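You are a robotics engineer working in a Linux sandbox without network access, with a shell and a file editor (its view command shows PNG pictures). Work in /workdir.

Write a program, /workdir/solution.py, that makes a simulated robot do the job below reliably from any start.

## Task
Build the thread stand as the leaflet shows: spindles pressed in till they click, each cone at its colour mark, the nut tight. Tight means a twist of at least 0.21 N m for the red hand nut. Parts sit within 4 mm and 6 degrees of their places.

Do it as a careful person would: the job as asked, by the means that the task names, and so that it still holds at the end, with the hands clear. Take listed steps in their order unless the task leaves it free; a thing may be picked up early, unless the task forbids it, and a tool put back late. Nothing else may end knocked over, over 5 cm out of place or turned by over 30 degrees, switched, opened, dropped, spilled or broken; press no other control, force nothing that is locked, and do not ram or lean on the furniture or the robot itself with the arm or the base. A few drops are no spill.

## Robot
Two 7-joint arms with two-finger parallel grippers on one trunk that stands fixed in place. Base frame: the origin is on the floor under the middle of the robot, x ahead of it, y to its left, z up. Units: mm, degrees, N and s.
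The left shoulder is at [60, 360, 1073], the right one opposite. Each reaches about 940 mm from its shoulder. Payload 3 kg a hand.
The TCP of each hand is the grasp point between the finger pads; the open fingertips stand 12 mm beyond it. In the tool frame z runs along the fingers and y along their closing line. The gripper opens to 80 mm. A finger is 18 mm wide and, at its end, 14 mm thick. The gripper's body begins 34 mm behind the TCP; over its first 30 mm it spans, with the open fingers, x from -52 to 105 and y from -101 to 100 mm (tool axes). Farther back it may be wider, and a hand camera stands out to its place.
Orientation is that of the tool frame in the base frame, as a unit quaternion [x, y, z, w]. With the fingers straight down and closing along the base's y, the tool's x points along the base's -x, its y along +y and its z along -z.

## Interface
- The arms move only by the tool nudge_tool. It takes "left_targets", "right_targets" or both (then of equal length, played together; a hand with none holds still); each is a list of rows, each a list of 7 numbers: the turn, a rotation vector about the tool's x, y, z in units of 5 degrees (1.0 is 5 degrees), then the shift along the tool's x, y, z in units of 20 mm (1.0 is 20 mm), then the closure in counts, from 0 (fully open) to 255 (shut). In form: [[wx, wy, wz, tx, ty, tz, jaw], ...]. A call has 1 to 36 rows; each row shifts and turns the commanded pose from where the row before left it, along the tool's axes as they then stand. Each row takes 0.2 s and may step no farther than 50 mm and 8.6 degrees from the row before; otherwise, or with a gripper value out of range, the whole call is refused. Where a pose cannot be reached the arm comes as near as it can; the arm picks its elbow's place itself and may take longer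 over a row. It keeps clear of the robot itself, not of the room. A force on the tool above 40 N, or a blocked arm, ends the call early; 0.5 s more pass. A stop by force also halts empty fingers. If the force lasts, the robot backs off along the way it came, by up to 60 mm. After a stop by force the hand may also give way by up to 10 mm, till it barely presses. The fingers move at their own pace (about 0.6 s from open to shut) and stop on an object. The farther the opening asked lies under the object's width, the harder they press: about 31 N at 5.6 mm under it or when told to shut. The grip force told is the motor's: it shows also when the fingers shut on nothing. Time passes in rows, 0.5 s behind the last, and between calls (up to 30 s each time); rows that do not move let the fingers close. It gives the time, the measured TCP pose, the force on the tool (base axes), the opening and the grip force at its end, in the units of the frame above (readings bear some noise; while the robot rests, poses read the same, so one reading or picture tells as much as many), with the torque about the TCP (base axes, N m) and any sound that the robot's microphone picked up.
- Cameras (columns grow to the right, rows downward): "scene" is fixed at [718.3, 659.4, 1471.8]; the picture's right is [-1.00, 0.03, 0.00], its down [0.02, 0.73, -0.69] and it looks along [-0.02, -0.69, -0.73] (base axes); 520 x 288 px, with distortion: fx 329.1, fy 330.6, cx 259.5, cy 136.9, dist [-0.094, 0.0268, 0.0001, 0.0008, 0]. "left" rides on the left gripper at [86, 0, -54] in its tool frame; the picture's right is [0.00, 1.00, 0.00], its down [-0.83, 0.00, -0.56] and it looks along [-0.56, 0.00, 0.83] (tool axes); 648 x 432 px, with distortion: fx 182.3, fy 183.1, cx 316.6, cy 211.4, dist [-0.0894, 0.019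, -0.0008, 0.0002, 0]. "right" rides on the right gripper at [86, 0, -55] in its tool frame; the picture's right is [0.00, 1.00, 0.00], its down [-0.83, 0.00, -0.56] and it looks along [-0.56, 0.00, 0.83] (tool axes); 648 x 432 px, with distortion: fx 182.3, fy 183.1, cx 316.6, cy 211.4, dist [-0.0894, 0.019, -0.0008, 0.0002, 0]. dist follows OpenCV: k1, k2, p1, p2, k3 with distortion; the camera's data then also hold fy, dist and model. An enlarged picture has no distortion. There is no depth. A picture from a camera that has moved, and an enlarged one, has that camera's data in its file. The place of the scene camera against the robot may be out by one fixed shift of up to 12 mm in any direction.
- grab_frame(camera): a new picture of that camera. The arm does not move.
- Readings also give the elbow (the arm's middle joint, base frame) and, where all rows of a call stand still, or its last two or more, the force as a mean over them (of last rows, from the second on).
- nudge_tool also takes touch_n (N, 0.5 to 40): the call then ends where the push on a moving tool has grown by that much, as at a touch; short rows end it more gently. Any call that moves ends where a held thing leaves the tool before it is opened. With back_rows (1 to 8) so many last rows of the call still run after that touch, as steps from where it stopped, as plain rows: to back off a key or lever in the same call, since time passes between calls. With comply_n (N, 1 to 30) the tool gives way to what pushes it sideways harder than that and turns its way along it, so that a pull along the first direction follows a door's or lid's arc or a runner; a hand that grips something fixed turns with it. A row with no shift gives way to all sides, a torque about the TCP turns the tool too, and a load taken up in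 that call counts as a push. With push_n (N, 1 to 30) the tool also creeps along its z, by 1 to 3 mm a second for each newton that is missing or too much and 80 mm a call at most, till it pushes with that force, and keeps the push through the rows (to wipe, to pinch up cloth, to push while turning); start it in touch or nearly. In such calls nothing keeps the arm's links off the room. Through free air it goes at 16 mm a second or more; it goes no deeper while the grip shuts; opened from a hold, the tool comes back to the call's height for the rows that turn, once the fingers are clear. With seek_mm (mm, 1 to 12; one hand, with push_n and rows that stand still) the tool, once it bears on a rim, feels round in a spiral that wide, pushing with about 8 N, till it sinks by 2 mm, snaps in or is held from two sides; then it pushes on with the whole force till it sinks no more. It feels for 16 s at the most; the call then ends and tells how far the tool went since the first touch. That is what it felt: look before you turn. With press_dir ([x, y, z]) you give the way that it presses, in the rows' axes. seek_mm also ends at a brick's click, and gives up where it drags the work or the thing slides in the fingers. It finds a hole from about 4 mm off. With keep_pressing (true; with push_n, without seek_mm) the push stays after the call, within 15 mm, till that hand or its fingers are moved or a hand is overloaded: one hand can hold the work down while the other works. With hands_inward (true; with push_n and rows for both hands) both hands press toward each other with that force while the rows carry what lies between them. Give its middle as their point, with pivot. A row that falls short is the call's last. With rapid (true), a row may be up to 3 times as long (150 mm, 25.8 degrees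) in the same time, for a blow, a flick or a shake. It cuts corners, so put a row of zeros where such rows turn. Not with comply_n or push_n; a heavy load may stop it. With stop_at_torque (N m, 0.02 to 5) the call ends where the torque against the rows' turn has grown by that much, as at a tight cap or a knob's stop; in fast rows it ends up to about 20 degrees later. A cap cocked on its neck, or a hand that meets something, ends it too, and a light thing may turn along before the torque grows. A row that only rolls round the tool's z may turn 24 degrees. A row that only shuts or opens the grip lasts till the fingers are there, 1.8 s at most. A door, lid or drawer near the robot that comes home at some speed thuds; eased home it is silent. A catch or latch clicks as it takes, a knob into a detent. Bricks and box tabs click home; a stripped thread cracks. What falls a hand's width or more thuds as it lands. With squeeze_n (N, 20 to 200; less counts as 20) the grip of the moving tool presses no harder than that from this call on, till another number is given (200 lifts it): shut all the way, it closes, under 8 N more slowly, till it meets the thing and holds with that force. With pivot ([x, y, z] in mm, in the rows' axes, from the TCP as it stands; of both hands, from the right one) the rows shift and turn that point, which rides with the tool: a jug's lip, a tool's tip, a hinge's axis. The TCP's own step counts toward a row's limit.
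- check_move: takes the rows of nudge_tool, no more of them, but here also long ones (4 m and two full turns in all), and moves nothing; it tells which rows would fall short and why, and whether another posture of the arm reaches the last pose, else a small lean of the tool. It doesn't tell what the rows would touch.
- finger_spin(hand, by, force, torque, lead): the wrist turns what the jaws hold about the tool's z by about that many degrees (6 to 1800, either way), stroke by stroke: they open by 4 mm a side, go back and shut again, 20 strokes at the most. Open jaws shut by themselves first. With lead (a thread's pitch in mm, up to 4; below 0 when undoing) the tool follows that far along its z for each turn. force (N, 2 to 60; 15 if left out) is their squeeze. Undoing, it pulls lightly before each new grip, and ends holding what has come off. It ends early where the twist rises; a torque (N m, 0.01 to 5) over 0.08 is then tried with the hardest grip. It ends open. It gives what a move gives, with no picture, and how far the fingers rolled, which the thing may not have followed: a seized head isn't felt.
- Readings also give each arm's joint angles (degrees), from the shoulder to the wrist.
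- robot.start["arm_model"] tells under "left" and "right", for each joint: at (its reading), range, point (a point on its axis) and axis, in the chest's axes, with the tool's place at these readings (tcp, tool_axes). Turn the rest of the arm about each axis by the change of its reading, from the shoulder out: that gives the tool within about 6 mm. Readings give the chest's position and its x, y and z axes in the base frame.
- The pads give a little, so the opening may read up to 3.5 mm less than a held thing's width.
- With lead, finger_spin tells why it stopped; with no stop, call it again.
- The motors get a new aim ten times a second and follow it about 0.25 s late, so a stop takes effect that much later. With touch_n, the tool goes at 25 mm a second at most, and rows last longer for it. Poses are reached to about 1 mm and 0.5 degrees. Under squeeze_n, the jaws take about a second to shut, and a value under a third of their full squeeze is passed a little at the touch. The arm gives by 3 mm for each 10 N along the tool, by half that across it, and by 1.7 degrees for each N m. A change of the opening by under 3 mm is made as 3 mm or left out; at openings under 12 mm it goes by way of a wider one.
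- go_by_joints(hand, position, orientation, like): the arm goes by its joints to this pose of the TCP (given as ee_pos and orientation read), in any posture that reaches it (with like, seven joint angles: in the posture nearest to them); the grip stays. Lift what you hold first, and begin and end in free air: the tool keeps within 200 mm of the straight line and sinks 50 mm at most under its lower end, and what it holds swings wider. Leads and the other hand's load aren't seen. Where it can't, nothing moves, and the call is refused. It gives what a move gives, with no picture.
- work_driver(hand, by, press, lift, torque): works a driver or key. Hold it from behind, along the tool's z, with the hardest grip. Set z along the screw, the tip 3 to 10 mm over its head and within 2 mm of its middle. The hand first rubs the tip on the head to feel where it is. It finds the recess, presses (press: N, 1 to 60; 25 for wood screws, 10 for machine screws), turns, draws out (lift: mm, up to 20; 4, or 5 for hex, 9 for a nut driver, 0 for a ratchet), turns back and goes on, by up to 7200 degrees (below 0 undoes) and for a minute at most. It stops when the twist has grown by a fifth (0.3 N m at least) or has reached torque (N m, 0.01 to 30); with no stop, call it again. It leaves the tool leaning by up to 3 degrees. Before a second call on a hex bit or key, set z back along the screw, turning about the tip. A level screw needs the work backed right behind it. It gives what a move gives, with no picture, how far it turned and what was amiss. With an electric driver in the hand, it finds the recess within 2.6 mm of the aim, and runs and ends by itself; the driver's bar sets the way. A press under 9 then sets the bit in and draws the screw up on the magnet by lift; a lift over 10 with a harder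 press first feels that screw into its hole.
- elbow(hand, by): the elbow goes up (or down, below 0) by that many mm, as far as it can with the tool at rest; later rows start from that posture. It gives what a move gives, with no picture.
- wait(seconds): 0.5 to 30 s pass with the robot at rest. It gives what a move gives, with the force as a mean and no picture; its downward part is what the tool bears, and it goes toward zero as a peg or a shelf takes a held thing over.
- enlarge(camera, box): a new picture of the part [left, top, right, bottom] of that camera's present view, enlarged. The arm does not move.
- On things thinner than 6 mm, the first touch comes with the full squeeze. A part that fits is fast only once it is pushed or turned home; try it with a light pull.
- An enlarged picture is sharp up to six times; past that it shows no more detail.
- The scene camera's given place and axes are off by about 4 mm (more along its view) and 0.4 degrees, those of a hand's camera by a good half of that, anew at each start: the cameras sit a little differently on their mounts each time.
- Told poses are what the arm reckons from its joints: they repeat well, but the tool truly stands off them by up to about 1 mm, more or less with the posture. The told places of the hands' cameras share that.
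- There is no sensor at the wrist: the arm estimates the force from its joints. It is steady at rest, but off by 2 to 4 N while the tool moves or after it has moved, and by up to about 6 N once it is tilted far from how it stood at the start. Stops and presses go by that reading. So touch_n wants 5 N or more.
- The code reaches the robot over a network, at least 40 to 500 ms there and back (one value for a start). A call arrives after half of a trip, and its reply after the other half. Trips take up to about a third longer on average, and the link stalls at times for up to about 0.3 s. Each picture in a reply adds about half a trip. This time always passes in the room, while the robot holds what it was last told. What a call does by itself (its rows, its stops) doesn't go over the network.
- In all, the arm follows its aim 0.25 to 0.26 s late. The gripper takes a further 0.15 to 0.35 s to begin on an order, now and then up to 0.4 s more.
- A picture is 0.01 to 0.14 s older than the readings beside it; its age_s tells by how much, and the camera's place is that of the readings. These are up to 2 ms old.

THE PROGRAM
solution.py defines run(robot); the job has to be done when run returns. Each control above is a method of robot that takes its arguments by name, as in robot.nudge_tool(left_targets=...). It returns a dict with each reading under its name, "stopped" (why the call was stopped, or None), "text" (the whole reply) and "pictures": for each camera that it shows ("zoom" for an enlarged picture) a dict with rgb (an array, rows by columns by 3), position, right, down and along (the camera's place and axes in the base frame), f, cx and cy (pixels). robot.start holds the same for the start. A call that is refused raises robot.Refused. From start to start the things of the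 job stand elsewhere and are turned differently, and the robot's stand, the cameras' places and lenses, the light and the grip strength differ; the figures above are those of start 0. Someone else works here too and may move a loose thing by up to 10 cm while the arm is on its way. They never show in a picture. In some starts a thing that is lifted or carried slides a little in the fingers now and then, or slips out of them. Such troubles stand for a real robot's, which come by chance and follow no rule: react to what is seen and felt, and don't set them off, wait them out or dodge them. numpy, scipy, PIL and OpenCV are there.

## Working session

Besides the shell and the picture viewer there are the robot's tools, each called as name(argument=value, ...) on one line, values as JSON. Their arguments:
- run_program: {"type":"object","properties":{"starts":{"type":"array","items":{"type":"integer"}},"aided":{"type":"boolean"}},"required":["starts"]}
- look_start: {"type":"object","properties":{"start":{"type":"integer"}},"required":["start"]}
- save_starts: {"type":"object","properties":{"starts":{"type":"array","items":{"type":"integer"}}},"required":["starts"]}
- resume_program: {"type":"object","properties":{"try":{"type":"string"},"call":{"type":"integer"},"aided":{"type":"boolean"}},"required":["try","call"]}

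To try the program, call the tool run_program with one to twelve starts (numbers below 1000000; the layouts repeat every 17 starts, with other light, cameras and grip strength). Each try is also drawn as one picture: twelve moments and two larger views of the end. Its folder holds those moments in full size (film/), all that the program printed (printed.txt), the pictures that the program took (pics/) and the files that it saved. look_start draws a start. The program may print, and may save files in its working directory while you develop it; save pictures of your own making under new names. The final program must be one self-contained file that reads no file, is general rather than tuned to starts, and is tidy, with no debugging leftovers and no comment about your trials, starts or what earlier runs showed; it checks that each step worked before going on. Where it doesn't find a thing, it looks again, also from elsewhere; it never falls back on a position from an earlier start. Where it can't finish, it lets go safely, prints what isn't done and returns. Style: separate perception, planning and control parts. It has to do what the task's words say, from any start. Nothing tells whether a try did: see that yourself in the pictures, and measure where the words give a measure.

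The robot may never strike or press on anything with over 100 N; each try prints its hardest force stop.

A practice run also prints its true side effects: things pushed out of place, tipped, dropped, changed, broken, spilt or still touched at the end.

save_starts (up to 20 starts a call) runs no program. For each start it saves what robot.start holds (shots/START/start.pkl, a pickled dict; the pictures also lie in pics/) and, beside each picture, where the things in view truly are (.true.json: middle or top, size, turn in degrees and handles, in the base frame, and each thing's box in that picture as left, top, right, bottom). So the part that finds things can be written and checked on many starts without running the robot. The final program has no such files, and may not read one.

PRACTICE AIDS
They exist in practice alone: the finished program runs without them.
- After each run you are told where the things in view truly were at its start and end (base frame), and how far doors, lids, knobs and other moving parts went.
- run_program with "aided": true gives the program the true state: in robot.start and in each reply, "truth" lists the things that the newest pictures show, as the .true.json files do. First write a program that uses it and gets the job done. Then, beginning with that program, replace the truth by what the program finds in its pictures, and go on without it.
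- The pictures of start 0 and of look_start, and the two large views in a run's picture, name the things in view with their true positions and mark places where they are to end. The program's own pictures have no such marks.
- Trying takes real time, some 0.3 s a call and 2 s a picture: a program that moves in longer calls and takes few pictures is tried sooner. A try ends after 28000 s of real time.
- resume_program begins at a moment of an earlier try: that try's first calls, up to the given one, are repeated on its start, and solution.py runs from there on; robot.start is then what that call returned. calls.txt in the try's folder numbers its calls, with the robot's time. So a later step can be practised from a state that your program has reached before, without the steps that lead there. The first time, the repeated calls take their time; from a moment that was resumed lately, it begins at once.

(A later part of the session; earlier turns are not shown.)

```bash
cd /workdir; cat src/c_plan.py | sed -n 1,330p
```

```text
# ================================================================== planning
@dataclass(frozen=True)
class Handling:
    """How a kind of part is taken. A hold is the TCP's distance behind its axis and above its foot."""
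    width: float
    opening: float
    holds: tuple
    leans: tuple = (20, 25, 30, 35, 40)
    faces: tuple = ()


HANDLING = {
    "spindle": Handling(10, 24, ((0, 76), (0, 88)), (25, 30, 35, 40, 50)),
    "plate": Handling(56, 69, ((1, 16.5), (4, 16.5))),
    "holder": Handling(29.5, 44, ((0, 26), (4, 26))),
    "cone": Handling(40, 56, ((0, 88), (0, 98))),
    "mast": Handling(16, 32, ((0, 168),), (40, 45), (0, 90, 180, 270)),
    "bar": Handling(22, 38, ((0, 17), (20, 17), (40, 17)), (20, 30, 35, 40), (90, 270)),
    "nut": Handling(30, 44, ((1, 17),), (30, 35, 40)),
}

# A fallen part is taken this far from its foot, by a hand that leans back and then tips it up.
RIGHTING_HOLDS = {"spindle": 72.0, "holder": 20.0, "cone": 80.0, "mast": 135.0}
RIGHTING_LEAN = -24.0


def sag(kind):
    """How far a part may slide down in the fingers and still be held."""
    return 30.0 if HEIGHT[kind] > 50 else 4.0


def headroom(balls, obstacles, margins):
    """How far each set of balls (x, y, z, radius) must rise to clear the obstacles by each margin."""
    need, lowest = np.zeros((len(margins), len(balls))), balls[..., 2] - balls[..., 3]
    rows, columns = np.nonzero(lowest < obstacles[:, 6].max() + max(margins))
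    balls, lowest = balls[rows, columns], lowest[rows, columns]
    for prism in obstacles:
        low = np.flatnonzero(lowest < prism[6] + max(margins))
        distance = np.maximum(side_distance(balls[low], prism), 0)
        for lifts, margin in zip(need, margins):
            slack = (balls[low, 3] + margin) ** 2 - distance ** 2
            over = low[slack > 0]
            np.maximum.at(lifts, rows[over], prism[6] + np.sqrt(slack[slack > 0]) - balls[over, 2])
    return need


def hand_balls(opening):
    """The hand as points and balls (x, y, z, radius) in the tool frame."""
    balls = [(90, 0, -66, 20), (66, 0, -75, 8), (54, 0, -80, 8), (42, 0, -85, 8),
             (0, 0, -135, 46), (0, 0, -170, 50), (0, 0, -207, 55)]
    for z, x, part, side in itertools.product(range(12, -31, -7), (-9, 0, 9), (0, 0.5, 1), (1, -1)):
        balls.append((x, side * (opening / 2 + part * np.interp(z, (-23, -6), (26, 14.5))), z, 0))
    for z, y in itertools.product((-36, -46, -58, -72, -88, -106), np.linspace(-101, 101, 31)):
        half = np.interp(z, (-106, -36), (31, 18.5))
        balls += [(x, y, z, 0) for x in np.linspace(-half, half, 6 if z == -36 else 2)]
    balls += [(*corner, 0) for corner in itertools.product(
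        (-28, -40, -52), (-16, -8, 0, 8, 16), (-46, -58, -70, -82))]
    return np.array(balls, float)


class Linkage:
    """The kinematics of one arm, for telling beforehand what it can reach."""

    def __init__(self, start, side, pose):
        model, chest = start["arm_model"][side], np.array(start["chest axes"], float)
        self.joints = np.array(model["point"]) @ chest + start["chest position"]
        self.axes = np.array(model["axis"]) @ chest
        self.rest, self.rest_pose = np.array(model["at"], float), pose
        self.low, self.high = np.array(model["range"], float).T

    def azimuth(self, poses):
        return bearing(poses[..., :3] - self.joints[0])

    def forward(self, angles):
        """Joint places, joint axes, TCP and tool axes for rows of joint angles."""
        turn, shift = np.tile(np.eye(3), (len(angles), 1, 1)), np.zeros((len(angles), 3))
        joints, axes = [], []
        for joint, axis, change in zip(self.joints, self.axes, np.radians(angles - self.rest).T):
            joints.append(turn @ joint + shift)
            axes.append(turn @ axis)
            turn = turn @ Rotation.from_rotvec(np.outer(change, axis)).as_matrix()
            shift = joints[-1] - turn @ joint
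        return (np.stack(joints, 1), np.stack(axes, 1), turn @ self.rest_pose[:3] + shift,
                turn @ attitude(self.rest_pose).as_matrix())

    def solve(self, poses):
        """For each pose, with the elbow up: the strain of the posture (inf out of reach), its angles."""
        swing = self.azimuth(poses) - self.azimuth(self.rest_pose)
        angles = np.tile([0.0, 35.0, 0.0, 85.0, 0.0, 35.0, 0.0], (len(poses), 1))
        angles[:, 0] = self.rest[0] + self.axes[0, 2] * swing
        angles[:, 6] = self.rest[6] + self.axes[6, 2] * (poses[:, 3] - self.rest_pose[3] - swing)
        wanted, elbow_up = attitude(poses).as_matrix(), 0.02 * np.eye(7)[[2] * len(poses), None]
        low, high = self.low + (5, 5, 5, 32, 5, 5, 5), self.high - 5
        for _ in range(30):
            stiffness = np.where((angles < low) | (angles > high), 0.3, 1e-3)
            angles = np.clip(angles, low, high)
            joints, axes, tcp, tool = self.forward(angles)
            twist = Rotation.from_matrix(wanted @ tool.swapaxes(1, 2)).as_rotvec()
            miss = np.c_[(poses[:, :3] - tcp) / 300, twist, -0.02 * np.radians(angles[:, 2])]
            slopes = np.concatenate([np.cross(axes, tcp[:, None] - joints) / 300, axes], 2)
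            slopes = np.concatenate([slopes, elbow_up.swapaxes(1, 2)], 2)
            step = np.linalg.solve(slopes @ slopes.swapaxes(1, 2) + stiffness[:, None] * np.eye(7),
                                   slopes @ miss[..., None])[..., 0]
            angles = angles + np.clip(np.degrees(step), -20, 20)
        room = np.minimum(angles - low, high - angles)
        strain = 0.3 * np.maximum((12, 12, 12, 22, 12, 12, 12) - room, 0).sum(1)
        strain += 0.05 * np.abs(angles[:, 2]) + 0.15 * np.maximum(5 - angles[:, 1], 0)
        return np.where(np.abs(miss[:, :6]).max(1) < 0.004, strain, np.inf), angles

    def body(self, poses, angles, opening):
        """The hand, wrist and forearm at each pose, as balls in the base frame."""
        hand, joints = hand_balls(opening), self.forward(angles)[0]
        places = hand[:, :3] @ attitude(poses).as_matrix().swapaxes(1, 2) + poses[:, None, :3]
        forearm = np.stack([joints[:, 5] + t * (joints[:, 3] - joints[:, 5])
                            for t in (0, 0.25, 0.5)], 1)
        radii = np.tile(np.r_[hand[:, 3], 70, 70, 60], (len(poses), 1))
        return np.dstack([np.concatenate([places, forearm], 1), radii])


@dataclass(frozen=True)
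class Grip:
    """One way of holding a part: the hand, its lean, and where the TCP is on the part."""
    side: str
    lean: float
    behind: float
    above: float

    def pose(self, place, yaw):
        return np.r_[place + self.above * UP - self.behind * heading(yaw), yaw, self.lean]

    def place(self, pose):
        return pose[:3] - self.above * UP + self.behind * heading(pose[3])


def hand_yaws(linkage, thing, faces):
    """The yaws at which a hand may hold a thing by these faces, or by any side if it has none."""
    if faces:
        return [thing.yaw + face + turn for face in faces
                for turn in (-720, -360, 0, 360) if abs(thing.yaw + face + turn) < 330]
    azimuth = linkage.azimuth(thing.place)
    return [thing.yaw + 5.0 * (round((azimuth - thing.yaw) / 5) + step) for step in range(-16, 17)]


def rate_poses(linkage, poses, opening, obstacles, rise):
    """The cost of being at each pose and rising from there, and how much higher the hand has room."""
    cost, angles = linkage.solve(poses)
    usable, lift = np.isfinite(cost), np.full(len(poses), np.inf)
    if usable.any():
        poses = poses[usable]
        tight, roomy, wide = headroom(linkage.body(poses, angles[usable], opening), obstacles, (3.5, 7, 14))
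        cost[usable] = (np.maximum(cost[usable], linkage.solve(shifted(poses, rise * UP))[0])
                        + 0.12 * tight + 2.0 * (roomy > tight + 4) + 1.0 * (wide > tight + 11)
                        + 0.015 * np.abs(poses[:, 3] - linkage.azimuth(poses))
                        + 0.04 * np.maximum(np.abs(poses[:, 1] - linkage.joints[0, 1]) - 540, 0))
        lift[usable] = tight
    return cost, lift


def rate_grips(linkage, side, thing, obstacles, rise, drop=0.0, handling=None, next_yaw=None):
    """The best way for each grip to be at a thing and rise from there: grip -> (cost, pose).

    Where the hand finds no room, it may stay up to drop mm higher. A wide turn to next_yaw costs extra.
    """
    handling, best = handling or HANDLING[thing.kind], {}
    options = [(Grip(side, lean, *hold), yaw) for lean in handling.leans
               for hold in handling.holds for yaw in hand_yaws(linkage, thing, handling.faces)]
    poses = np.array([grip.pose(thing.place, yaw) for grip, yaw in options])
    costs, lifts = rate_poses(linkage, poses, handling.opening, obstacles, rise)
    if next_yaw is not None:
        costs += 6.0 * (np.abs(poses[:, 3] - next_yaw) > WIDE_TURN)
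    for (grip, _), pose, cost, lift in zip(options, poses, costs, lifts):
        cost += 0.1 * abs(grip.behind) + 0.5 * handling.holds.index((grip.behind, grip.above))
        if lift <= drop and cost < best.get(grip, (np.inf,))[0]:
            best[grip] = (cost, shifted(pose, lift * UP))
    return best


@dataclass
class Goal:
    """Where a part is to stand, and how it gets there.

    Its foot meets the stand at the height mouth, the guide is what to sight before that,
    and the part may be let go up to drop mm above its seat.
    """
    thing: Thing
    mouth: float
    guide: Thing = None
    drop: float = 0.0


@dataclass
class Transfer:
    """The plan for moving a thing: the hand's poses for taking it and for letting it go."""
    thing: Thing
    goal: Goal
    grip: Grip
    pick: np.ndarray
    release: np.ndarray
    opening: float = 0.0


class Scene:
    """What is known to lie about, and what has been fitted to the base."""

    def __init__(self):
        self.base = self.rack = self.leaflet = None
        self.loose, self.fallen, self.fitted, self.doubted, self.holes, self.marks = [], [], [], [], [], {}

    def parts(self, kind, colour=""):
        return [thing for thing in self.loose if (thing.kind, thing.colour) == (kind, colour)]

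    def lacks(self, kind, colour):
        known = sum((thing.part, thing.colour) == (kind, colour) for thing in self.things())
        return known < (1 if colour else COUNT[kind])

    def is_complete(self):
        return not any(self.lacks(kind, colour) for kind in COUNT
                       for colour in (COLOURS if kind == "cone" else ("",)))

    def still_to_fit(self):
        fitted = [thing.kind for thing in self.fitted]
        counts = {kind: count - fitted.count(kind) for kind, count in COUNT.items()}
        return [f"{count} {kind}{'s' * (count > 1)}" for kind, count in counts.items() if count]

    def things(self):
        return [*filter(None, (self.base, self.rack, self.leaflet)), *self.fitted, *self.loose, *self.fallen]

    def landmarks(self, kind, colour):
        """All that is known to be in sight, with the colour mark that looks like such a part."""
        station = self.marks[colour or ("red" if kind == "nut" else "white")]
        return [*self.things(), Thing("mark", self.base.point(MARK_X, station, BASE_TOP), self.base.yaw)]

    def dropped(self, kind, colour):
        return [thing for thing in self.fallen if (thing.part, thing.colour) == (kind, colour)]

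    def without(self, things):
        others = copy.copy(self)
        others.loose, others.fallen = ([thing for thing in group if thing not in things]
                                       for group in (self.loose, self.fallen))
        return others

    def obstacles(self, without=None):
        return prisms([thing for thing in self.things() if thing is not without])

    def ground(self, without=None):
        """The obstacles and the table, for a hand that may go down till it touches them."""
        table = (700, 0, 0, 900, 900, 0, TABLE)
        return np.vstack([self.obstacles(without), table]) - (0, 0, 0, 0, 0, 0, 3)

    def hole_of(self, thing):
        """The hole of the rack that a rod stands or leans in, if any."""
        return next((hole for hole in self.holes if hole.kind == thing.kind
                     and apart(hole.place, thing.place) < 0.16 * HEIGHT[thing.kind]), None)

    def footing(self, thing):
        """The height at which a dropped thing rests, if it is upright."""
        return TABLE + RACK_FLOOR if self.hole_of(thing) else floor(thing.place, self.obstacles(thing))

    def bed(self, thing):
        """Gives a fallen part the height and slope at which it rests on what lies under it."""
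        if thing.kind.startswith("tumbled"):
            return thing
        spans, slopes = np.linspace(-0.45, 0.45, 31) * HEIGHT[thing.part], np.linspace(-0.6, 0.6, 25)
        points = thing.place + np.outer(spans, heading(thing.yaw))
        middles = (floor(points, self.obstacles(thing)) - np.outer(slopes, spans)).max(1)
        best = (middles + np.abs(slopes)).argmin()
        thing.place[2], thing.slope = middles[best], slopes[best]
        return thing

    def doubt(self, thing):
        """Forgets a part that was not to be had as it seemed to stand; it may have tumbled."""
        self.loose = [other for other in self.loose if other is not thing]
        self.doubted.append(thing)

    def believes(self, thing):
        """Whether what a wide view takes for an upright part can be trusted to be one."""
        if thing.kind == "spindle":
            return not self.rack or self.hole_of(thing)
        props = prisms([other for other in self.things() if other.kind in ("base", "rack", "bar")])
        if thing.kind == "plate" and any(side_distance(thing.place, prism) < 29 for prism in props):
            return False
        return thing.kind not in TILTS or all(apart(other.place, thing.place) > 12
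                                              for other in self.doubted + self.fallen
                                              if other.part == thing.kind)

    def notice(self, found, view, area):
        """Takes in what a view shows. A part found in a new place replaces one that it misses."""
        confirmed = []
        for thing in filter(self.believes, found):
            known = [other for other in self.parts(thing.kind, thing.colour)
                     if apart(other.place, thing.place) < 20]
            if known:
                known[0].place = thing.place
                known[0].yaw = thing.yaw if thing.kind == "bar" else known[0].yaw
            else:
                self.loose.append(thing)
            confirmed += known or [thing]
        for thing in confirmed:
            kin = [other for other in self.loose + self.fitted if other.name == thing.name]
            missed = [other for other in self.parts(thing.kind, thing.colour)
                      if other not in confirmed and within(other.place, area)
                      and view.shows(other.point(z=HEIGHT[other.kind]))]
            if missed and len(kin) > (1 if thing.colour else COUNT[thing.kind]):
                self.loose.remove(missed[0])

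    def set_rack(self, rack, parts):
        self.rack, self.holes = rack, copy.deepcopy(parts)
        self.loose = [thing for thing in self.loose if thing.kind != "spindle"] + parts

    def move_base(self, base, marks):
        """Notes where the base is; what is fitted to it goes along."""
        if self.base and apart(base.place, self.base.place) < 3 and abs(base.yaw - self.base.yaw) < 1:
            return
        for thing in self.fitted:
            thing.place = base.point(*turned(thing.place - self.base.place, -self.base.yaw))
            thing.yaw += base.yaw - self.base.yaw
        self.base, self.marks = base, self.marks or marks

    def goal(self, kind, station, colour=""):
        """Where a part belongs on the stand."""
        def on_base(kind, z, colour=""):
            return Thing(kind, self.base.point(ROW_X, station, z), self.base.yaw, colour)

        if kind == "spindle":
            return Goal(on_base(kind, SPINDLE_LOOSE), TABLE + BOSS_TOP, on_base("boss", 0))
        if kind == "mast":
            return Goal(on_base(kind, MAST_HOME), TABLE + SOCKET_TOP, on_base("socket", 0))
        if kind in ("bar", "nut"):
            seat = MAST_HOME + BAR_SEAT + (HEIGHT["bar"] if kind == "nut" else 0)
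            return Goal(on_base(kind, seat), TABLE + MAST_HOME + HEIGHT["mast"],
```

```bash
cd /workdir; cat src/c_plan.py | sed -n 331,641p
```

```text
                        on_base("mast", MAST_HOME), 8.0 if kind == "nut" else 0.0)
        seat = BOSS_TOP + (0 if kind == "plate" else HEIGHT["plate"])
        return Goal(on_base(kind, seat, colour), TABLE + SPINDLE_HOME + HEIGHT["spindle"],
                    on_base("spindle", SPINDLE_HOME), 20.0 if kind == "cone" else 55.0)

    def resting_places(self, kind, area=(570, 750, -200, 201)):
        """Goals where a part can be left for a new grip, roomiest first."""
        if kind == "spindle":
            goals = [self.goal(kind, station) for station in sorted(STATIONS, key=abs)]
            return [goal for goal in goals if all(apart(goal.thing.place, thing.place) > 10
                                                  for thing in self.fitted + self.loose)]
        spots = self.free_spots(area, HANDLING[kind].width / 2 + 6)
        return [Goal(Thing(kind, spot), TABLE) for spot in spots]

    def free_spots(self, area, least_room):
        """Places on the bare table, roomiest first."""
        spots = level_grid(area, TABLE, 10.0).reshape(-1, 3)
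        room = np.min([side_distance(spots, prism) for prism in self.obstacles()], 0)
        merit, found = np.minimum(room, 65 + least_room) - 0.04 * np.abs(spots[:, 1]), []
        merit[room < least_room] = -np.inf
        while len(found) < 12 and np.isfinite(merit.max()):
            found.append(spots[merit.argmax()])
            merit[np.linalg.norm(spots - found[-1], axis=1) < 40] = -np.inf
        return found


def plan_transfer(scene, linkages, things, goal):
    """The easiest way to take one of the things to the goal with one hand, or None."""
    best, least = None, np.inf
    for side, linkage in linkages.items():
        releases = rate_grips(linkage, side, goal.thing, scene.obstacles(),
                              goal.mouth - goal.thing.place[2] + 15 + sag(goal.thing.kind), goal.drop)
        for thing in things if releases else ():
            _, easiest = min(releases.values(), key=lambda way: way[0])
            picks = rate_grips(linkage, side, thing, scene.obstacles(thing), 70, next_yaw=easiest[3])
            for grip in [grip for grip in picks if grip in releases]:
                if picks[grip][0] + releases[grip][0] < least:
                    least = picks[grip][0] + releases[grip][0]
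                    best = Transfer(thing, goal, grip, picks[grip][1], releases[grip][1])
    return best


def plan_next(scene, linkages, things, goal):
    """A transfer to the goal, or else to a place from which a second one gets there."""
    transfer = things and plan_transfer(scene, linkages, things, goal)
    for rest in () if transfer or not things else scene.resting_places(goal.thing.kind):
        if plan_transfer(scene, linkages, [rest.thing], goal):
            transfer = plan_transfer(scene, linkages, things, rest)
            if transfer:
                break
    return transfer


def righting_pick(scene, linkage, thing):
    """The cost and pose for taking a fallen part so that the hand can tip it upright."""
    s = RIGHTING_HOLDS[thing.part]
    place = thing.point(s - HEIGHT[thing.part] / 2, 0.0, max(radius_at(thing.part, s), LOWEST_TCP))
    poses = np.array([(*place, yaw, RIGHTING_LEAN) for yaw in hand_yaws(linkage, thing, (0,))])
    costs, lifts = rate_poses(linkage, poses, HANDLING[thing.part].opening, scene.ground(thing), 100)
    costs[(lifts > 2) | (abs(thing.slope) > 0.01)] = np.inf
    return costs.min(), poses[costs.argmin()]


def plan_righting(scene, linkages, thing):
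    """A transfer that stands a fallen part up at a resting place, or None."""
    kind, best, least = thing.part, None, 14.0
    usual, obstacles = HANDLING[kind], scene.ground(thing)
    steep = Handling(usual.width, usual.opening, ((0, RIGHTING_HOLDS[kind]),),
                     (RIGHTING_LEAN + 90 + TAPERS[kind][1],), usual.faces)
    goals = scene.resting_places(kind, SPARE_AREA)
    for side, linkage in linkages.items():
        pick_cost, pick = righting_pick(scene, linkage, thing)
        for goal in goals if pick_cost < least else ():
            releases = rate_grips(linkage, side, goal.thing, obstacles, 60, 22 * (kind == "holder"), steep)
            for grip, (cost, release) in releases.items():
                cost += pick_cost + 0.01 * abs(release[3] - pick[3])
                if cost < least:
                    best, least = Transfer(thing, goal, grip, pick, release, usual.opening), cost
    return best


def can_swing(scene, thing, pivot, angle):
    """Whether a fallen part has room to turn about a point."""
    outline = thing.place + turned(underside(thing.kind), thing.yaw) - pivot
    points = np.vstack([pivot + turned(outline, angle * part) for part in (0.35, 0.7, 1.0)])
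    upper_end = thing.point(HEIGHT[thing.part] / 2 * np.sign(thing.slope))
    return floor(points, scene.obstacles(thing)).max() < upper_end[2] + 4


def fetching_picks(scene, linkage, side, thing):
    """Ways to take a fallen part as it lies, easiest first: (cost, grip, pose, opening, face).

    The hand may stand askew, as the part turns into line when the fingers close.
    A holder is short enough to be taken by its ends, too.
    """
    kind, obstacles, found = thing.part, scene.ground(), []
    skews = (0, 20, -20, 38, -38, 52, -52) + (90,) * (kind == "holder")
    alongs = (0,) if kind == "holder" else (0, 0.22, -0.22, 0.4, -0.4)
    for skew, along, spare in itertools.product(skews, alongs, (32, 18, 10)):
        slant, radius = np.radians(abs(skew)), radius_at(kind, HEIGHT[kind] * (0.5 + along))
        opening = spare + (HEIGHT[kind] if skew == 90 else 2 * radius / np.cos(slant) + 18 * np.tan(slant))
        height = max(radius + 5, LOWEST_TCP)
        place = thing.point(along * HEIGHT[kind], 0.0, height)
        if opening > 80 or (skew % 90 and not can_swing(scene, thing, place, skew)):
            continue
        poses = np.array([(*place, yaw, lean) for lean in (0, 15, 30, 45)
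                          for yaw in hand_yaws(linkage, thing, (skew, 180 + skew))])
        for pose, cost, lift in zip(poses, *rate_poses(linkage, poses, opening, obstacles, 100)):
            face = 180 * (abs(wrap(pose[3] - thing.yaw - skew)) > 90) + 90 * (skew == 90)
            grip = Grip(side, pose[4], along * HEIGHT[kind] * (1 if face else -1), height)
            if lift <= 2 and cost < 14:
                cost += 0.07 * abs(skew) + 4 * abs(along) - 0.1 * spare
                found.append((cost, grip, pose, opening, face))
    return sorted(found, key=lambda way: way[0])


def plan_fetch(scene, linkages, thing):
    """A transfer that lays a fallen part down where it can be stood up, or None."""
    ways = sorted((way for side, linkage in linkages.items()
                   for way in fetching_picks(scene, linkage, side, thing)[:6]), key=lambda way: way[0])
    others = scene.without([thing])
    spots = others.free_spots((560, 760, -400, 401), TAPERS[thing.part][0] + 12) if ways else ()
    yaws = sorted(range(-135, 181, 45), key=lambda yaw: abs(wrap(yaw - thing.yaw)))
    for yaw, spot in itertools.product(yaws, spots):
        laid = Thing(thing.kind, spot, yaw, thing.colour)
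        outline = spot + turned(underside(thing.kind), yaw)
        if (min(side_distance(outline, prism).min() for prism in others.obstacles()) < 12
                or outline[:, 0].min() < WORK_AREA[0] + 15
                or min(righting_pick(others, linkage, laid)[0] for linkage in linkages.values()) > 6
                or not plan_righting(others, linkages, laid)):
            continue
        for _, grip, pick, opening, face in ways:
            same = Handling(0, HANDLING[thing.part].opening + 10, ((grip.behind, grip.above),),
                            (grip.lean,), (face,))
            releases = rate_grips(linkages[grip.side], grip.side, laid, others.obstacles(), 100, 0, same)
            release = releases.get(grip)
            if release and release[0] < 8 and abs(release[1][3] - pick[3]) < 200:
                return Transfer(thing, Goal(laid, TABLE), grip, pick, release[1], opening)
    return None


def plan_tipping(scene, linkages, thing):
    """A transfer that lets a tumbled part come to rest on the free table, or None.

    One that stands on its rim or on its head is tipped over on the way.
    """
    usual, half, tip = HANDLING[thing.part], HEIGHT[thing.kind] / 2, 50 * (thing.tilt > 70)
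    faces = (0, 180, 15, 165, 195, 345) if 40 < thing.tilt < 140 else ()
    leans, ground = (-20, 0, 15) if tip else (0, 15, 30, 45), scene.ground(thing)
    taking = Handling(usual.width, usual.opening, ((0, half + 3),), leans, faces)
    picks = [way for side, linkage in linkages.items()
             for way in rate_grips(linkage, side, thing, ground, 100, 11.0, taking).items()]
    for grip, (cost, pick) in sorted(picks, key=lambda way: way[1][0]):
        putting = Handling(usual.width, usual.opening + 10, ((0, half + 3),), (grip.lean + tip,))
        for spot in scene.without([thing]).free_spots(SPARE_AREA, half + 15) if cost < 14 else ():
            laid = Thing(thing.kind, spot + (HEIGHT[thing.part] / 2 - half) * UP)
            releases = rate_grips(linkages[grip.side], grip.side, laid, ground, 100, 22.0, putting)
            for cost, release in releases.values():
                if cost < 9 and abs(release[3] - pick[3]) < 200:
                    return Transfer(thing, Goal(laid, TABLE), grip, pick, release, usual.opening)
    return None


def plan_set_down(scene, linkage, hold):
    """A place on the free table for a held part, and the pose for leaving it there; or None."""
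    for spot in scene.free_spots(SPARE_AREA, 40.0):
        poses = np.array([hold.pose(spot, linkage.azimuth(spot) + turn) for turn in (0, -30, 30)])
        costs, lifts = rate_poses(linkage, poses, 80.0, scene.ground(), 100)
        if costs.min() < 6 and lifts[costs.argmin()] < 3:
            return spot, poses[costs.argmin()]
    return None


def plan_rescue(scene, linkages, thing):
    if thing.kind.startswith("tumbled"):
        return plan_tipping(scene, linkages, thing)
    return plan_righting(scene, linkages, thing) or plan_fetch(scene, linkages, thing)


def plan_clearing(scene, linkages, thing, goal):
    """A transfer that takes away one of the neighbours which leave the hand no room at a thing, or None."""
    def gap(other):
        return side_distance(other.place, prisms([thing])[0]) - 0.5 * HEIGHT[other.kind]

    def is_free(scene):
        if thing in scene.fallen:
            return plan_rescue(scene, linkages, thing)
        return plan_next(scene, linkages, [thing], goal)

    near = [other for other in scene.loose if other is not thing and gap(other) < 80]
    near = (sorted((other for other in near if other.kind in ("plate", "holder", "cone", "nut")), key=gap)[:4]
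            + [other for other in near if other.kind == "mast"])
    if not near or not is_free(scene.without(near)):
        return None
    groups = (group for count in range(1, len(near)) for group in itertools.combinations(near, count))
    group = next((group for group in groups if is_free(scene.without(group))), near)
    for other in group:
        for rest in scene.resting_places(other.kind, SPARE_AREA):
            far_enough = apart(rest.thing.place, thing.place) > 150
            transfer = far_enough and plan_transfer(scene, linkages, [other], rest)
            cleared = scene.without(group)
            cleared.loose.append(rest.thing)
            if transfer and is_free(cleared):
                return transfer
    return None


def has_room(scene, linkage, pose, thing):
    """Whether the open hand at a pose is clear of all but the thing that it is to take."""
    body = linkage.body(pose[None], linkage.solve(pose[None])[1], HANDLING[thing.kind].opening)
    return not headroom(body, scene.obstacles(thing), (0.5,)).any()


def overhead(place, height, yaw, lean):
    """The pose with the TCP at a height and the camera straight over a place."""
    pose = np.r_[place[:2], height, yaw, lean]
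    return shifted(pose, -attitude(pose).apply(CAMERA_PLACE) * (1, 1, 0))


def plan_look(linkage, place, height):
    """The easiest pose with the camera straight over a place, or as near to that as the arm gets."""
    azimuth = linkage.azimuth(place)
    poses = np.array([overhead(place - short * heading(azimuth), height, azimuth + turn, lean)
                      for short in range(0, 201, 40)
                      for lean in (35, 25, 45, 15, 5) for turn in (0, 25, -25)])
    strain = np.maximum(linkage.solve(poses)[0], linkage.solve(shifted(poses, (1060 - height) * UP))[0] - 3)
    return poses[np.argmin(strain + 0.1 * np.arange(len(poses)) + 5 * (np.arange(len(poses)) // 15))]


def waypoints(start, stops, pace, turn_pace):
    """Poses along straight lines through the stops, with a pause before each line."""
    path = []
    for a, b in zip([start, *stops], stops):
        count = int(max(np.linalg.norm(b[:3] - a[:3]) / pace, np.hypot(*(b - a)[3:]) / turn_pace)) + 1
        path += [a] + [a + (b - a) * (step + 1) / count for step in range(count)]


def nearest(path, pose):
    """The pose on a path that is nearest to the given one."""
    steps = np.diff(path, axis=0)
    parts = np.clip(((pose - path[:-1]) * steps).sum(1) / ((steps ** 2).sum(1) + 1e-9), 0, 1)
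    feet = path[:-1] + parts[:, None] * steps
    return feet[np.linalg.norm(feet - pose, axis=1).argmin()]


def stroke_range(linkage, poses):
    """The first and last index of the longest run of poses that the arm reaches with ease."""
    easy = np.r_[False, linkage.solve(poses)[0] < 6, False]
    starts, ends = np.flatnonzero(np.diff(easy)).reshape(-1, 2).T
    return max(zip(starts, ends - 1), key=lambda run: run[1] - run[0], default=(0, 0))


def safe_height(scene, linkage, poses, opening, cargo=None, doubt=100.0, without=None, extra=()):
    """How high the TCP must be for the hand and its cargo to be clear at all these poses.

    Things on the table count wider by the doubt, as they may have been moved since they were seen.
    """
    body = linkage.body(poses, linkage.solve(poses)[1], opening)
    if cargo is not None:
        places = cargo @ attitude(poses).as_matrix().swapaxes(1, 2) + poses[:, None, :3]
        body = np.concatenate([body, np.dstack([places, np.zeros(places.shape[:2])])], 1)
    movable = [thing for thing in scene.loose + scene.fallen
               if thing.place[2] < TABLE + 1 and thing is not without]
    obstacles = np.vstack([scene.obstacles(), prisms(extra), prisms(movable, swell=doubt)])
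    return float((poses[:, 2] + headroom(body, obstacles, (12.0,))[0]).max())


def crossings(linkage, start, end, laden):
    """Ways from over one pose to over another, with what each costs in mm of height.

    A wide turn is made about a wrist that has room for it. A part may go round what is tall.
    """
    if abs(end[3] - start[3]) > WIDE_TURN:
        wrist = np.array([630.0, 0.55 * linkage.joints[0, 1], 0.0])
        turns = np.linspace(start, end, int(abs(end[3] - start[3]) / 45) + 2)[:, 3:]
        return [(0.0, [start, *((*(wrist + WRIST_TO_TCP * np.sin(np.radians(lean)) * heading(yaw)), yaw, lean)
                                for yaw, lean in turns), end])]
    ways = [(0.0, [start, end])]
    for back in (40.0, 80.0, 120.0, 160.0) if laden else ():
        corners = [shifted(pose, -back * heading(pose[3])) for pose in (start, end)]
        ways += [(15 + 5 * len(via) + 0.1 * back, [start, *via, end])
                 for via in (corners[:1], corners[1:], corners)]
    return ways


def plan_route(scene, linkage, start, end, opening, cargo, extra):
    """Stops on the lowest way up, across and down.

    A part is carried over the stand no more than need be.
    The hand sinks as it goes across only where it could not reach over the end at its present height.
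    """
    reachable = np.isfinite(linkage.solve(np.r_[end[:2], start[2], end[3:]][None])[0][0])
    level, best, least = start[2] if reachable else min(start[2], end[2]), None, np.inf
    for cost, way in crossings(linkage, start, end, cargo is not None):
        stops = np.array(way)
        stops[:, 2] = level
        path = waypoints(stops[0], stops, 12.0, 5.0)
        if cargo is not None:
            over_stand = side_distance(path[1:], prisms([scene.base])[0]) < 30
            cost += 0.5 * np.linalg.norm(np.diff(path[:, :2], axis=0), axis=1) @ over_stand
        if cost + max(level, end[2]) > least:
            continue
        height = safe_height(scene, linkage, path, opening, cargo, extra=extra)
        stops[0, 2], stops[1:, 2] = max(height, start[2]), max(height, end[2])
        if cost + stops[-1, 2] < least and (
                best is None or linkage.solve(waypoints(stops[0], stops, 40.0, 10.0))[0].max() < 10):
            best, least = stops, cost + stops[-1, 2]
    return [*best, end]
```

```bash
cd /workdir; cat src/d_arm.py; sed -n 1,250p src/e_job.py
```

```text
# ================================================================== control
class Trouble(Exception):
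    """A step did not work; another try may."""


class Lost(Exception):
    """The job cannot go on."""


class Arm:
    """Moves one hand. It keeps the pose wanted last, the pose commanded and the pose measured."""

    def __init__(self, robot, side):
        self.robot, self.side, self.outward = robot, side, 1 if side == "left" else -1
        self.opening, self.hold, self.clicked, self.cramped, self.way_back = 80.0, None, False, False, ()
        self.read(robot.start, 180.0 * self.outward)
        self.command(self.pose)
        self.linkage = Linkage(robot.start, side, self.pose)
        self.camera = Camera(robot, side)

    def read(self, reply, near_yaw):
        """Takes in the readings of a reply."""
        self.rotation = Rotation.from_quat(reply[f"{self.side}_orientation"])
        x, y, z = self.rotation.as_matrix().T
        self.pose = np.r_[reply[f"{self.side}_ee_pos"], near_yaw + wrap(bearing(y) + 90 - near_yaw),
                          np.degrees(np.arctan2(x[2], -z[2]))]
        self.force = np.array(reply[f"{self.side}_wrist_force"])
        self.twist = reply[f"{self.side}_torque"][2]
        self.gap, self.joints = reply[f"{self.side}_finger_gap"], reply[f"{self.side}_joint angles"]
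        self.clicked |= bool(re.search("heard:.*(snap|click)", reply["text"]))

    @property
    def wound(self):
        """Whether the elbow has drifted or the wrist has flipped, so that the plans no longer hold."""
        return self.cramped or abs(self.joints[2]) > 70 or abs(self.joints[4]) > 100

    def own(self, pose):
        """A pose of the left hand, mirrored if this is the right one."""
        return np.array(pose) * (1, self.outward, 1, self.outward, 1)

    def command(self, pose):
        self.wanted, self.commanded = pose, (pose[:3], attitude(pose))

    def rows(self, path):
        """A path as rows for nudge_tool."""
        rows, (place, rotation) = [], self.commanded
        for pose, turned_to in zip(path, attitude(path)):
            step = np.r_[(rotation.inv() * turned_to).as_rotvec(degrees=True) / 5,
                         rotation.inv().apply(pose[:3] - place) / 20]
            rows.append([*step.round(6).tolist(), 255 * (1 - self.opening / 80)])
            place, rotation = pose[:3], turned_to
        return {f"{self.side}_targets": rows}

    def follow(self, *stops, pace=35.0, turn_pace=7.0, rest=1, **guards):
        """Goes through the stops, pace mm a row. Returns whether it got through unstopped."""
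        return self.play(waypoints(self.wanted, stops, pace, turn_pace), rest, **guards)

    def play(self, path, rest=1, **guards):
        """Sends a path, and minds stops and slips. Returns whether the hand got through."""
        path = np.vstack([path, *[path[-1]] * rest])
        for part in np.array_split(path, (len(path) + 35) // 36):
            reply = self.robot.nudge_tool(**self.rows(part), **guards)
            self.read(reply, part[len(part) // 2, 3])
            short, passed = "out of reach" in reply["text"], np.linalg.norm(path - self.pose, axis=1).argmin()
            stopped, self.cramped = reply["stopped"] or short, self.cramped or short
            self.way_back = path[max(passed - 2, 0)::-1] if short else ()
            if "row's line" in reply["text"]:
                self.command(nearest(np.vstack([self.wanted, part]), self.pose))
            else:
                self.command(self.pose if stopped else part[-1])
            if "left the tool" in reply["text"]:
                self.grip(self.opening)
            if self.hold and self.gap < 4:
                raise Trouble(f"the {self.hold.thing.name} slipped out of the fingers")
            if stopped:
                return False
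        return True

    def move(self, *stops, **options):
        """Goes through free air; a steady miss of the end is made good in the moves that follow."""
        if not self.follow(*stops, **options):
            raise Trouble("the hand was stopped on its way")
        miss = self.pose - self.wanted
        if np.any(np.abs(miss) > (15, 15, 15, 5, 5)):
            self.command(self.pose)
            raise Trouble("the hand fell short of its place")
        trust = np.where(np.abs(miss) > (1.2, 1.2, 1.2, 0.7, 0.7), 0.8, 0.35)
        self.commanded = (self.wanted + trust * miss)[:3], Rotation.from_rotvec(
            trust[3:].max() * (self.rotation * self.commanded[1].inv()).as_rotvec()) * self.commanded[1]

    def take_posture(self, pose):
        """Goes to a pose by the joints, in the posture that the plans count on."""
        angles = self.linkage.solve(pose[None])[1][0]
        self.read(self.robot.go_by_joints(hand=self.side, position=pose[:3].tolist(), like=angles.tolist(),
                                          orientation=attitude(pose).as_quat().tolist()), pose[3])
        self.cramped = False
        self.command(pose)

    def settle(self, pose, point=np.zeros(3), slack=0.7):
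        """Goes to a pose until a point of the tool frame is over where that pose puts it."""
        place = pose[:3] + attitude(pose).apply(point)
        for _ in range(3):
            self.move(pose, pace=10.0)
            if apart(self.locate(point), place) < slack + 0.004 * np.linalg.norm(point):
                break

    def lower(self, height, touch=6.0, pace=2.5):
        """Goes straight down to a TCP height. Returns False where it meets something before."""
        bottom, before = np.r_[self.wanted[:2], height, self.wanted[3:]], np.inf
        while not self.follow(bottom, pace=pace, touch_n=touch):
            if before - self.pose[2] < 1.5 or self.pose[2] < height + 1:
                return False
            before = self.pose[2]
        return True

    def rise(self, by, pace=10.0):
        self.move(np.r_[self.wanted[:2], self.pose[2] + by, self.wanted[3:]], pace=pace)

    def grip(self, opening):
        self.opening = opening
        row = [0.0] * 6 + [255 * (1 - opening / 80)]
        self.read(self.robot.nudge_tool(**{f"{self.side}_targets": [row]}), self.pose[3])

    def locate(self, point):
        return self.pose[:3] + self.rotation.apply(point)

    def in_tool(self, points):
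        return self.rotation.inv().apply(points - self.pose[:3])

    def wide(self):
        return self.camera.wide(self.pose[:3])

    def sight(self, thing, reach=6.0, sinks=(), **options):
        """The thing as a close-up shows it near where it is expected, or None."""
        view = self.camera.close_up(self.in_tool(extent(thing, sinks)), self.pose[:3])
        return recognise(view, thing, reach, sinks, **options)

    def sight_dropped(self, guess):
        reach = max(HEIGHT[guess.part], HEIGHT[guess.kind]) / 2 + 12
        points = guess.place + turned([(x, y, 0) for x in (-reach, reach) for y in (-32, 32)], guess.yaw)
        return recognise_dropped(self.camera.close_up(self.in_tool(points), self.pose[:3]), guess)

    def sight_held(self, thing, lean, reach, sinks=()):
        """The like for a held thing, in the frame of a hand at the origin with that lean."""
        tool = attitude((0, 0, 0, 0, lean))
        points = tool.inv().apply(extent(thing, sinks))
        return recognise(self.camera.close_up(points, np.zeros(3), tool.as_matrix()), thing, reach, sinks)


@dataclass
class Hold:
    """A part in the fingers, and the pose at which it was taken.

    Its foot is given in the tool frame; it is level at the hand's lean, and turned against its yaw.
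    """
    thing: Thing
    origin: np.ndarray
    foot: np.ndarray
    lean: float
    turn: float = 0.0

    @property
    def in_sight(self):
        return self.lean < 60 and self.thing.kind in HANDLING

    def pose(self, place, yaw):
        pose = np.r_[place, yaw, self.lean]
        return shifted(pose, -attitude(pose).apply(self.foot))

    def cargo(self):
        """Points over the part's two ends, also where it would be after a slide, in the tool frame."""
        kind = self.thing.kind
        points = turned(underside(kind), self.turn)
        points = np.vstack([points + height * UP for height in (-sag(kind), 0, HEIGHT[kind])])
        return self.foot + attitude((0, 0, 0, 0, self.lean)).inv().apply(points)


PARK = (700.0, 480.0, 1050.0, 20.0, 20.0)
LOOKOUTS = ((690.0, 230.0, 1010.0, 0.0, 25.0), (800.0, 330.0, 1020.0, 0.0, 35.0),
            (640.0, 50.0, 1020.0, -10.0, 15.0), (660.0, 400.0, 1020.0, 10.0, 10.0))
PROBES = (((0, 0), (0, 0)), ((0, 0), (1.3, 0), (-1.3, 0), (0, 1.3), (0, -1.3)),
          ((0, 0), (2.6, 0), (-2.6, 0), (1.3, 1.3), (-1.3, -1.3), (1.3, -1.3), (-1.3, 1.3)))
TRIES, REPEATS = 16, 3


class Builder:
    """Does the steps of the leaflet, checking each and trying again where one fails."""

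    def __init__(self, robot):
        self.robot, self.scene, self.underway = robot, Scene(), False
        self.arms = {side: Arm(robot, side) for side in ("left", "right")}
        self.linkages = {side: arm.linkage for side, arm in self.arms.items()}

    def insist(self, action, *arguments):
        """Does something that can simply be done again if it fails."""
        for _ in range(REPEATS - 1):
            try:
                return action(*arguments)
            except (Trouble, self.robot.Refused) as trouble:
                print(f"Trying again: {trouble}.")
        return action(*arguments)

    # -------------------------------------------------------------- getting about
    def unwind(self, arm):
        """Takes an empty hand high over the work and the arm into its usual posture."""
        top = np.r_[arm.pose[:2], 1100.0, arm.pose[3:]]
        if not arm.follow(top):
            arm.follow(np.r_[arm.pose[:4], 40.0], np.r_[top[:4], 40.0])
        arm.take_posture(arm.own((*LOOKOUTS[0][:2], top[2], *LOOKOUTS[0][3:])))

    def travel(self, arm, pose, extra=()):
        if arm.wound and not arm.hold:
            self.unwind(arm)
        cargo = arm.hold and arm.hold.cargo()
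        route = plan_route(self.scene, arm.linkage, arm.pose, pose, arm.gap, cargo, extra)
        arm.move(*route, pace=25.0 if arm.hold else 40.0, turn_pace=6.0 if arm.hold else 7.5)

    def park(self, arm):
        """Takes a hand aside, with its elbow up and out of the other arm's way."""
        if np.abs(arm.wanted - arm.own(PARK)).max() > 1:
            self.travel(arm, arm.own(PARK))
            if abs(arm.joints[2]) > 45:
                arm.take_posture(arm.own(PARK))

    def use(self, side):
        """The arm of this side, once the other is out of its way."""
        self.park(self.arms["right" if side == "left" else "left"])
        return self.arms[side]

    def nearer_arm(self, place):
        return self.use("left" if place[1] > 0 else "right")

    # -------------------------------------------------------------- looking
    def survey(self, arm, area=WORK_AREA):
        view = arm.wide()
        self.scene.notice(find_parts(view, area, self.scene.fitted), view, area)
        return view

    def look_from(self, arm, pose, area=WORK_AREA):
        pose[2] = safe_height(self.scene, arm.linkage, pose[None], 80.0)
        self.travel(arm, pose)
        arm.grip(80.0)
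        return self.survey(arm, area)

    def look_at(self, arm, place, height, reach=150.0):
        return self.look_from(arm, plan_look(arm.linkage, place, height), around(place, reach))

    def look_around(self):
        """Yields views of the table from one place after another."""
        for lookout, side in itertools.product(LOOKOUTS, self.arms):
            arm = self.use(side)
            yield self.look_from(arm, arm.own(lookout))

    def get_ready(self):
        """Turns the hands, calibrates their cameras and finds the base and the parts."""
        for arm in self.arms.values():
            arm.move(arm.own((640.0, 260.0, 1030.0, 90.0, 0.0)), arm.own(LOOKOUTS[0]), rest=2)
        for arm in self.arms.values():
            arm.camera.calibrate_on_fingers(80.0)
            arm.camera.wood = table_tone(arm.wide())
        views = [self.survey(arm) for arm in self.arms.values()]
        self.scene.leaflet = next(filter(None, map(find_leaflet, views)), None)
        self.locate_base(views)
        self.insist(self.locate_rack)
        self.insist(self.locate_parts)
        for side in self.arms:
            self.insist(self.calibrate, side)

    def locate_base(self, views):
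        """Finds the base. If it is covered now, it counts as being where it was seen last."""
        found = next(filter(None, map(find_base, itertools.chain(views, self.look_around()))), None)
        if found:
            self.scene.move_base(*found)
        elif not self.scene.base:
            raise Lost("the base is nowhere to be seen")

    def locate_rack(self):
        """Looks down on the spindles till their row shows the rack and the mast."""
        scene = self.scene
        for _ in itertools.chain([None], self.look_around()):
            if scene.parts("spindle"):
                middle = np.median([spindle.place for spindle in scene.parts("spindle")], axis=0)
                view = self.look_at(self.nearer_arm(middle), middle, 1030.0)
                found = find_rack(view, scene.parts("spindle"))
                if found:
                    return scene.set_rack(*found)
        raise Lost("the rack of spindles is nowhere to be seen")

    def locate_parts(self):
        """Looks from one place after another while any part is unaccounted for."""
        for _ in itertools.chain([None], self.look_around()):
            if self.scene.is_complete():
                return

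    def calibrate(self, side):
        """Sights the mast's socket from two heights, which gives the camera's tilt and the base's place."""
        arm, socket, sightings = self.use(side), self.scene.goal("mast", 0.0).guide, []
        for height in (TABLE + 260.0, TABLE + 90.0):
            self.travel(arm, overhead(socket.place, height, arm.linkage.azimuth(socket.place), 35.0))
            sightings.append((arm.sight(socket), arm.pose[2]))
        (far, top), (near, bottom) = sightings
        if far and near:
            arm.camera.calibrate_on_parallax(arm.rotation, top - bottom, far.place - near.place)
            self.scene.base.place = self.scene.base.place + near.place - socket.place

    def sight_placed(self, arm, part):
        """Looks whether a part stands where it should, with the camera straight over it."""
        if part.kind == "holder":
            return arm.sight(Thing("seated holder", part.place), least=0.55)
        return arm.sight(part, sinks=(0, -7) if part.kind == "nut" else ())

    def examine_standing(self, guess):
        """Looks closely at what may be a stray rod, and notes it if it is one."""
        scene, arm = self.scene, self.nearer_arm(guess.place)
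        pose = plan_look(arm.linkage, guess.place, guess.place[2] + HEIGHT[guess.kind] + 40)
        pose[2] = safe_height(scene, arm.linkage, pose[None], arm.gap, extra=[guess])
        self.travel(arm, pose, [guess])
        thing = arm.sight(guess, 14.0, (12, -12), turn=12.0, least=0.5)
        if thing and not any(apart(thing.place, other.place) < 9 for other in scene.loose + scene.fitted):
            scene.loose.append(thing)

    def examine_dropped(self, guess):
        """Looks closely at what may be a fallen or tumbled part, and notes it if it is one."""
        scene, arm = self.scene, self.nearer_arm(guess.place)
        view = self.look_at(arm, guess.place, TABLE + 135.0 + 0.3 * HEIGHT[guess.part])
        part, colour, area = guess.part, guess.colour, around(guess.place, 130)
        guess = scene.lacks(part, colour) and spot_dropped(view, part, colour, area,
                                                           scene.landmarks(part, colour))
        if not guess:
            return None
        guess.place[2] = scene.footing(guess)
        thing = arm.sight_dropped(scene.bed(guess))
        if thing:
            scene.fallen.append(scene.bed(thing))
        return thing

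    def search(self, kind, colour, first_views):
        """Looks over the table anew, and goes on while a part is missing, upright or on its side."""
        scene, mistaken = self.scene, []
        for number, view in enumerate(itertools.chain(first_views, self.look_around())):
            area, known = around(view.origin, 330), scene.landmarks(kind, colour) + mistaken
            if scene.lacks(kind, colour) and kind == "cone":
                scene.loose += find_misplaced(view, [scene.goal(kind, y, colour).thing for y in STATIONS])
            if scene.lacks(kind, colour) and kind in ROD_TOPS:
                guess = spot_standing(view, kind, area, known, scene.footing)
                if guess:
                    self.examine_standing(guess)
                    mistaken.append(guess)
            if scene.lacks(kind, colour) and kind in TAPERS:
                guess = spot_dropped(view, kind, colour, area, known)
                if guess and not self.examine_dropped(guess):
                    mistaken.append(guess)
            if number and not scene.lacks(kind, colour):
                return

    # -------------------------------------------------------------- taking
    def pick(self, arm, transfer):
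        """Goes over an upright part, looks whether it is still there and free, and takes it."""
        thing, grip, yaw = transfer.thing, transfer.grip, transfer.pick[3]
        scene, handling = self.scene, HANDLING[thing.kind]
        arm.grip(handling.opening)
        hover = transfer.pick.copy()
        hover[2] = thing.place[2] + HEIGHT[thing.kind] + FINGERTIP_DROP + 14
        hover[2] = safe_height(scene, arm.linkage, hover[None], arm.opening, without=thing)
        self.travel(arm, hover)
        if arm.wound:
            self.travel(arm, hover)
        self.survey(arm, around(thing.place, 170))
        seen = thing in scene.loose and (arm.sight(thing) or arm.sight(thing, sinks=(0, -12, -24)))
        if not seen:
            scene.doubt(thing)
            raise Trouble(f"the {thing.name} is no longer where it was")
        if handling.faces:
            yaw += wrap(seen.yaw - yaw, 90)
        thing.place, thing.yaw = seen.place, seen.yaw
        pose = grip.pose(thing.place, yaw)
        if not has_room(scene, arm.linkage, pose, thing):
            raise Trouble(f"there is no longer room for the hand at the {thing.name}")
        self.take(arm, thing, pose)
        scene.loose.remove(thing)

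    def descend(self, arm, pose, feel=0.0):
        """Goes down round a thing to a pose, or up to feel mm farther, till just off the table."""
        start = arm.wanted[2]
        arm.settle(np.r_[pose[:2], start, pose[3:]])
        if arm.lower(pose[2] + feel / 3, touch=8.0, pace=5.0) and feel:
            arm.lower(pose[2] - feel, pace=1.0)
        if arm.pose[2] > pose[2] + (4.5 if feel else 2.5):
            arm.rise(start - arm.pose[2])
            raise Trouble("the hand met something on its way down")
        if feel:
            arm.rise(0.8)

    def close(self, arm, hold, least, most):
        """Shuts the fingers on a part whose width lies between least and most."""
        opening = arm.opening
        arm.grip(0.0)
        if not least < arm.gap < most:
            arm.grip(opening)
```

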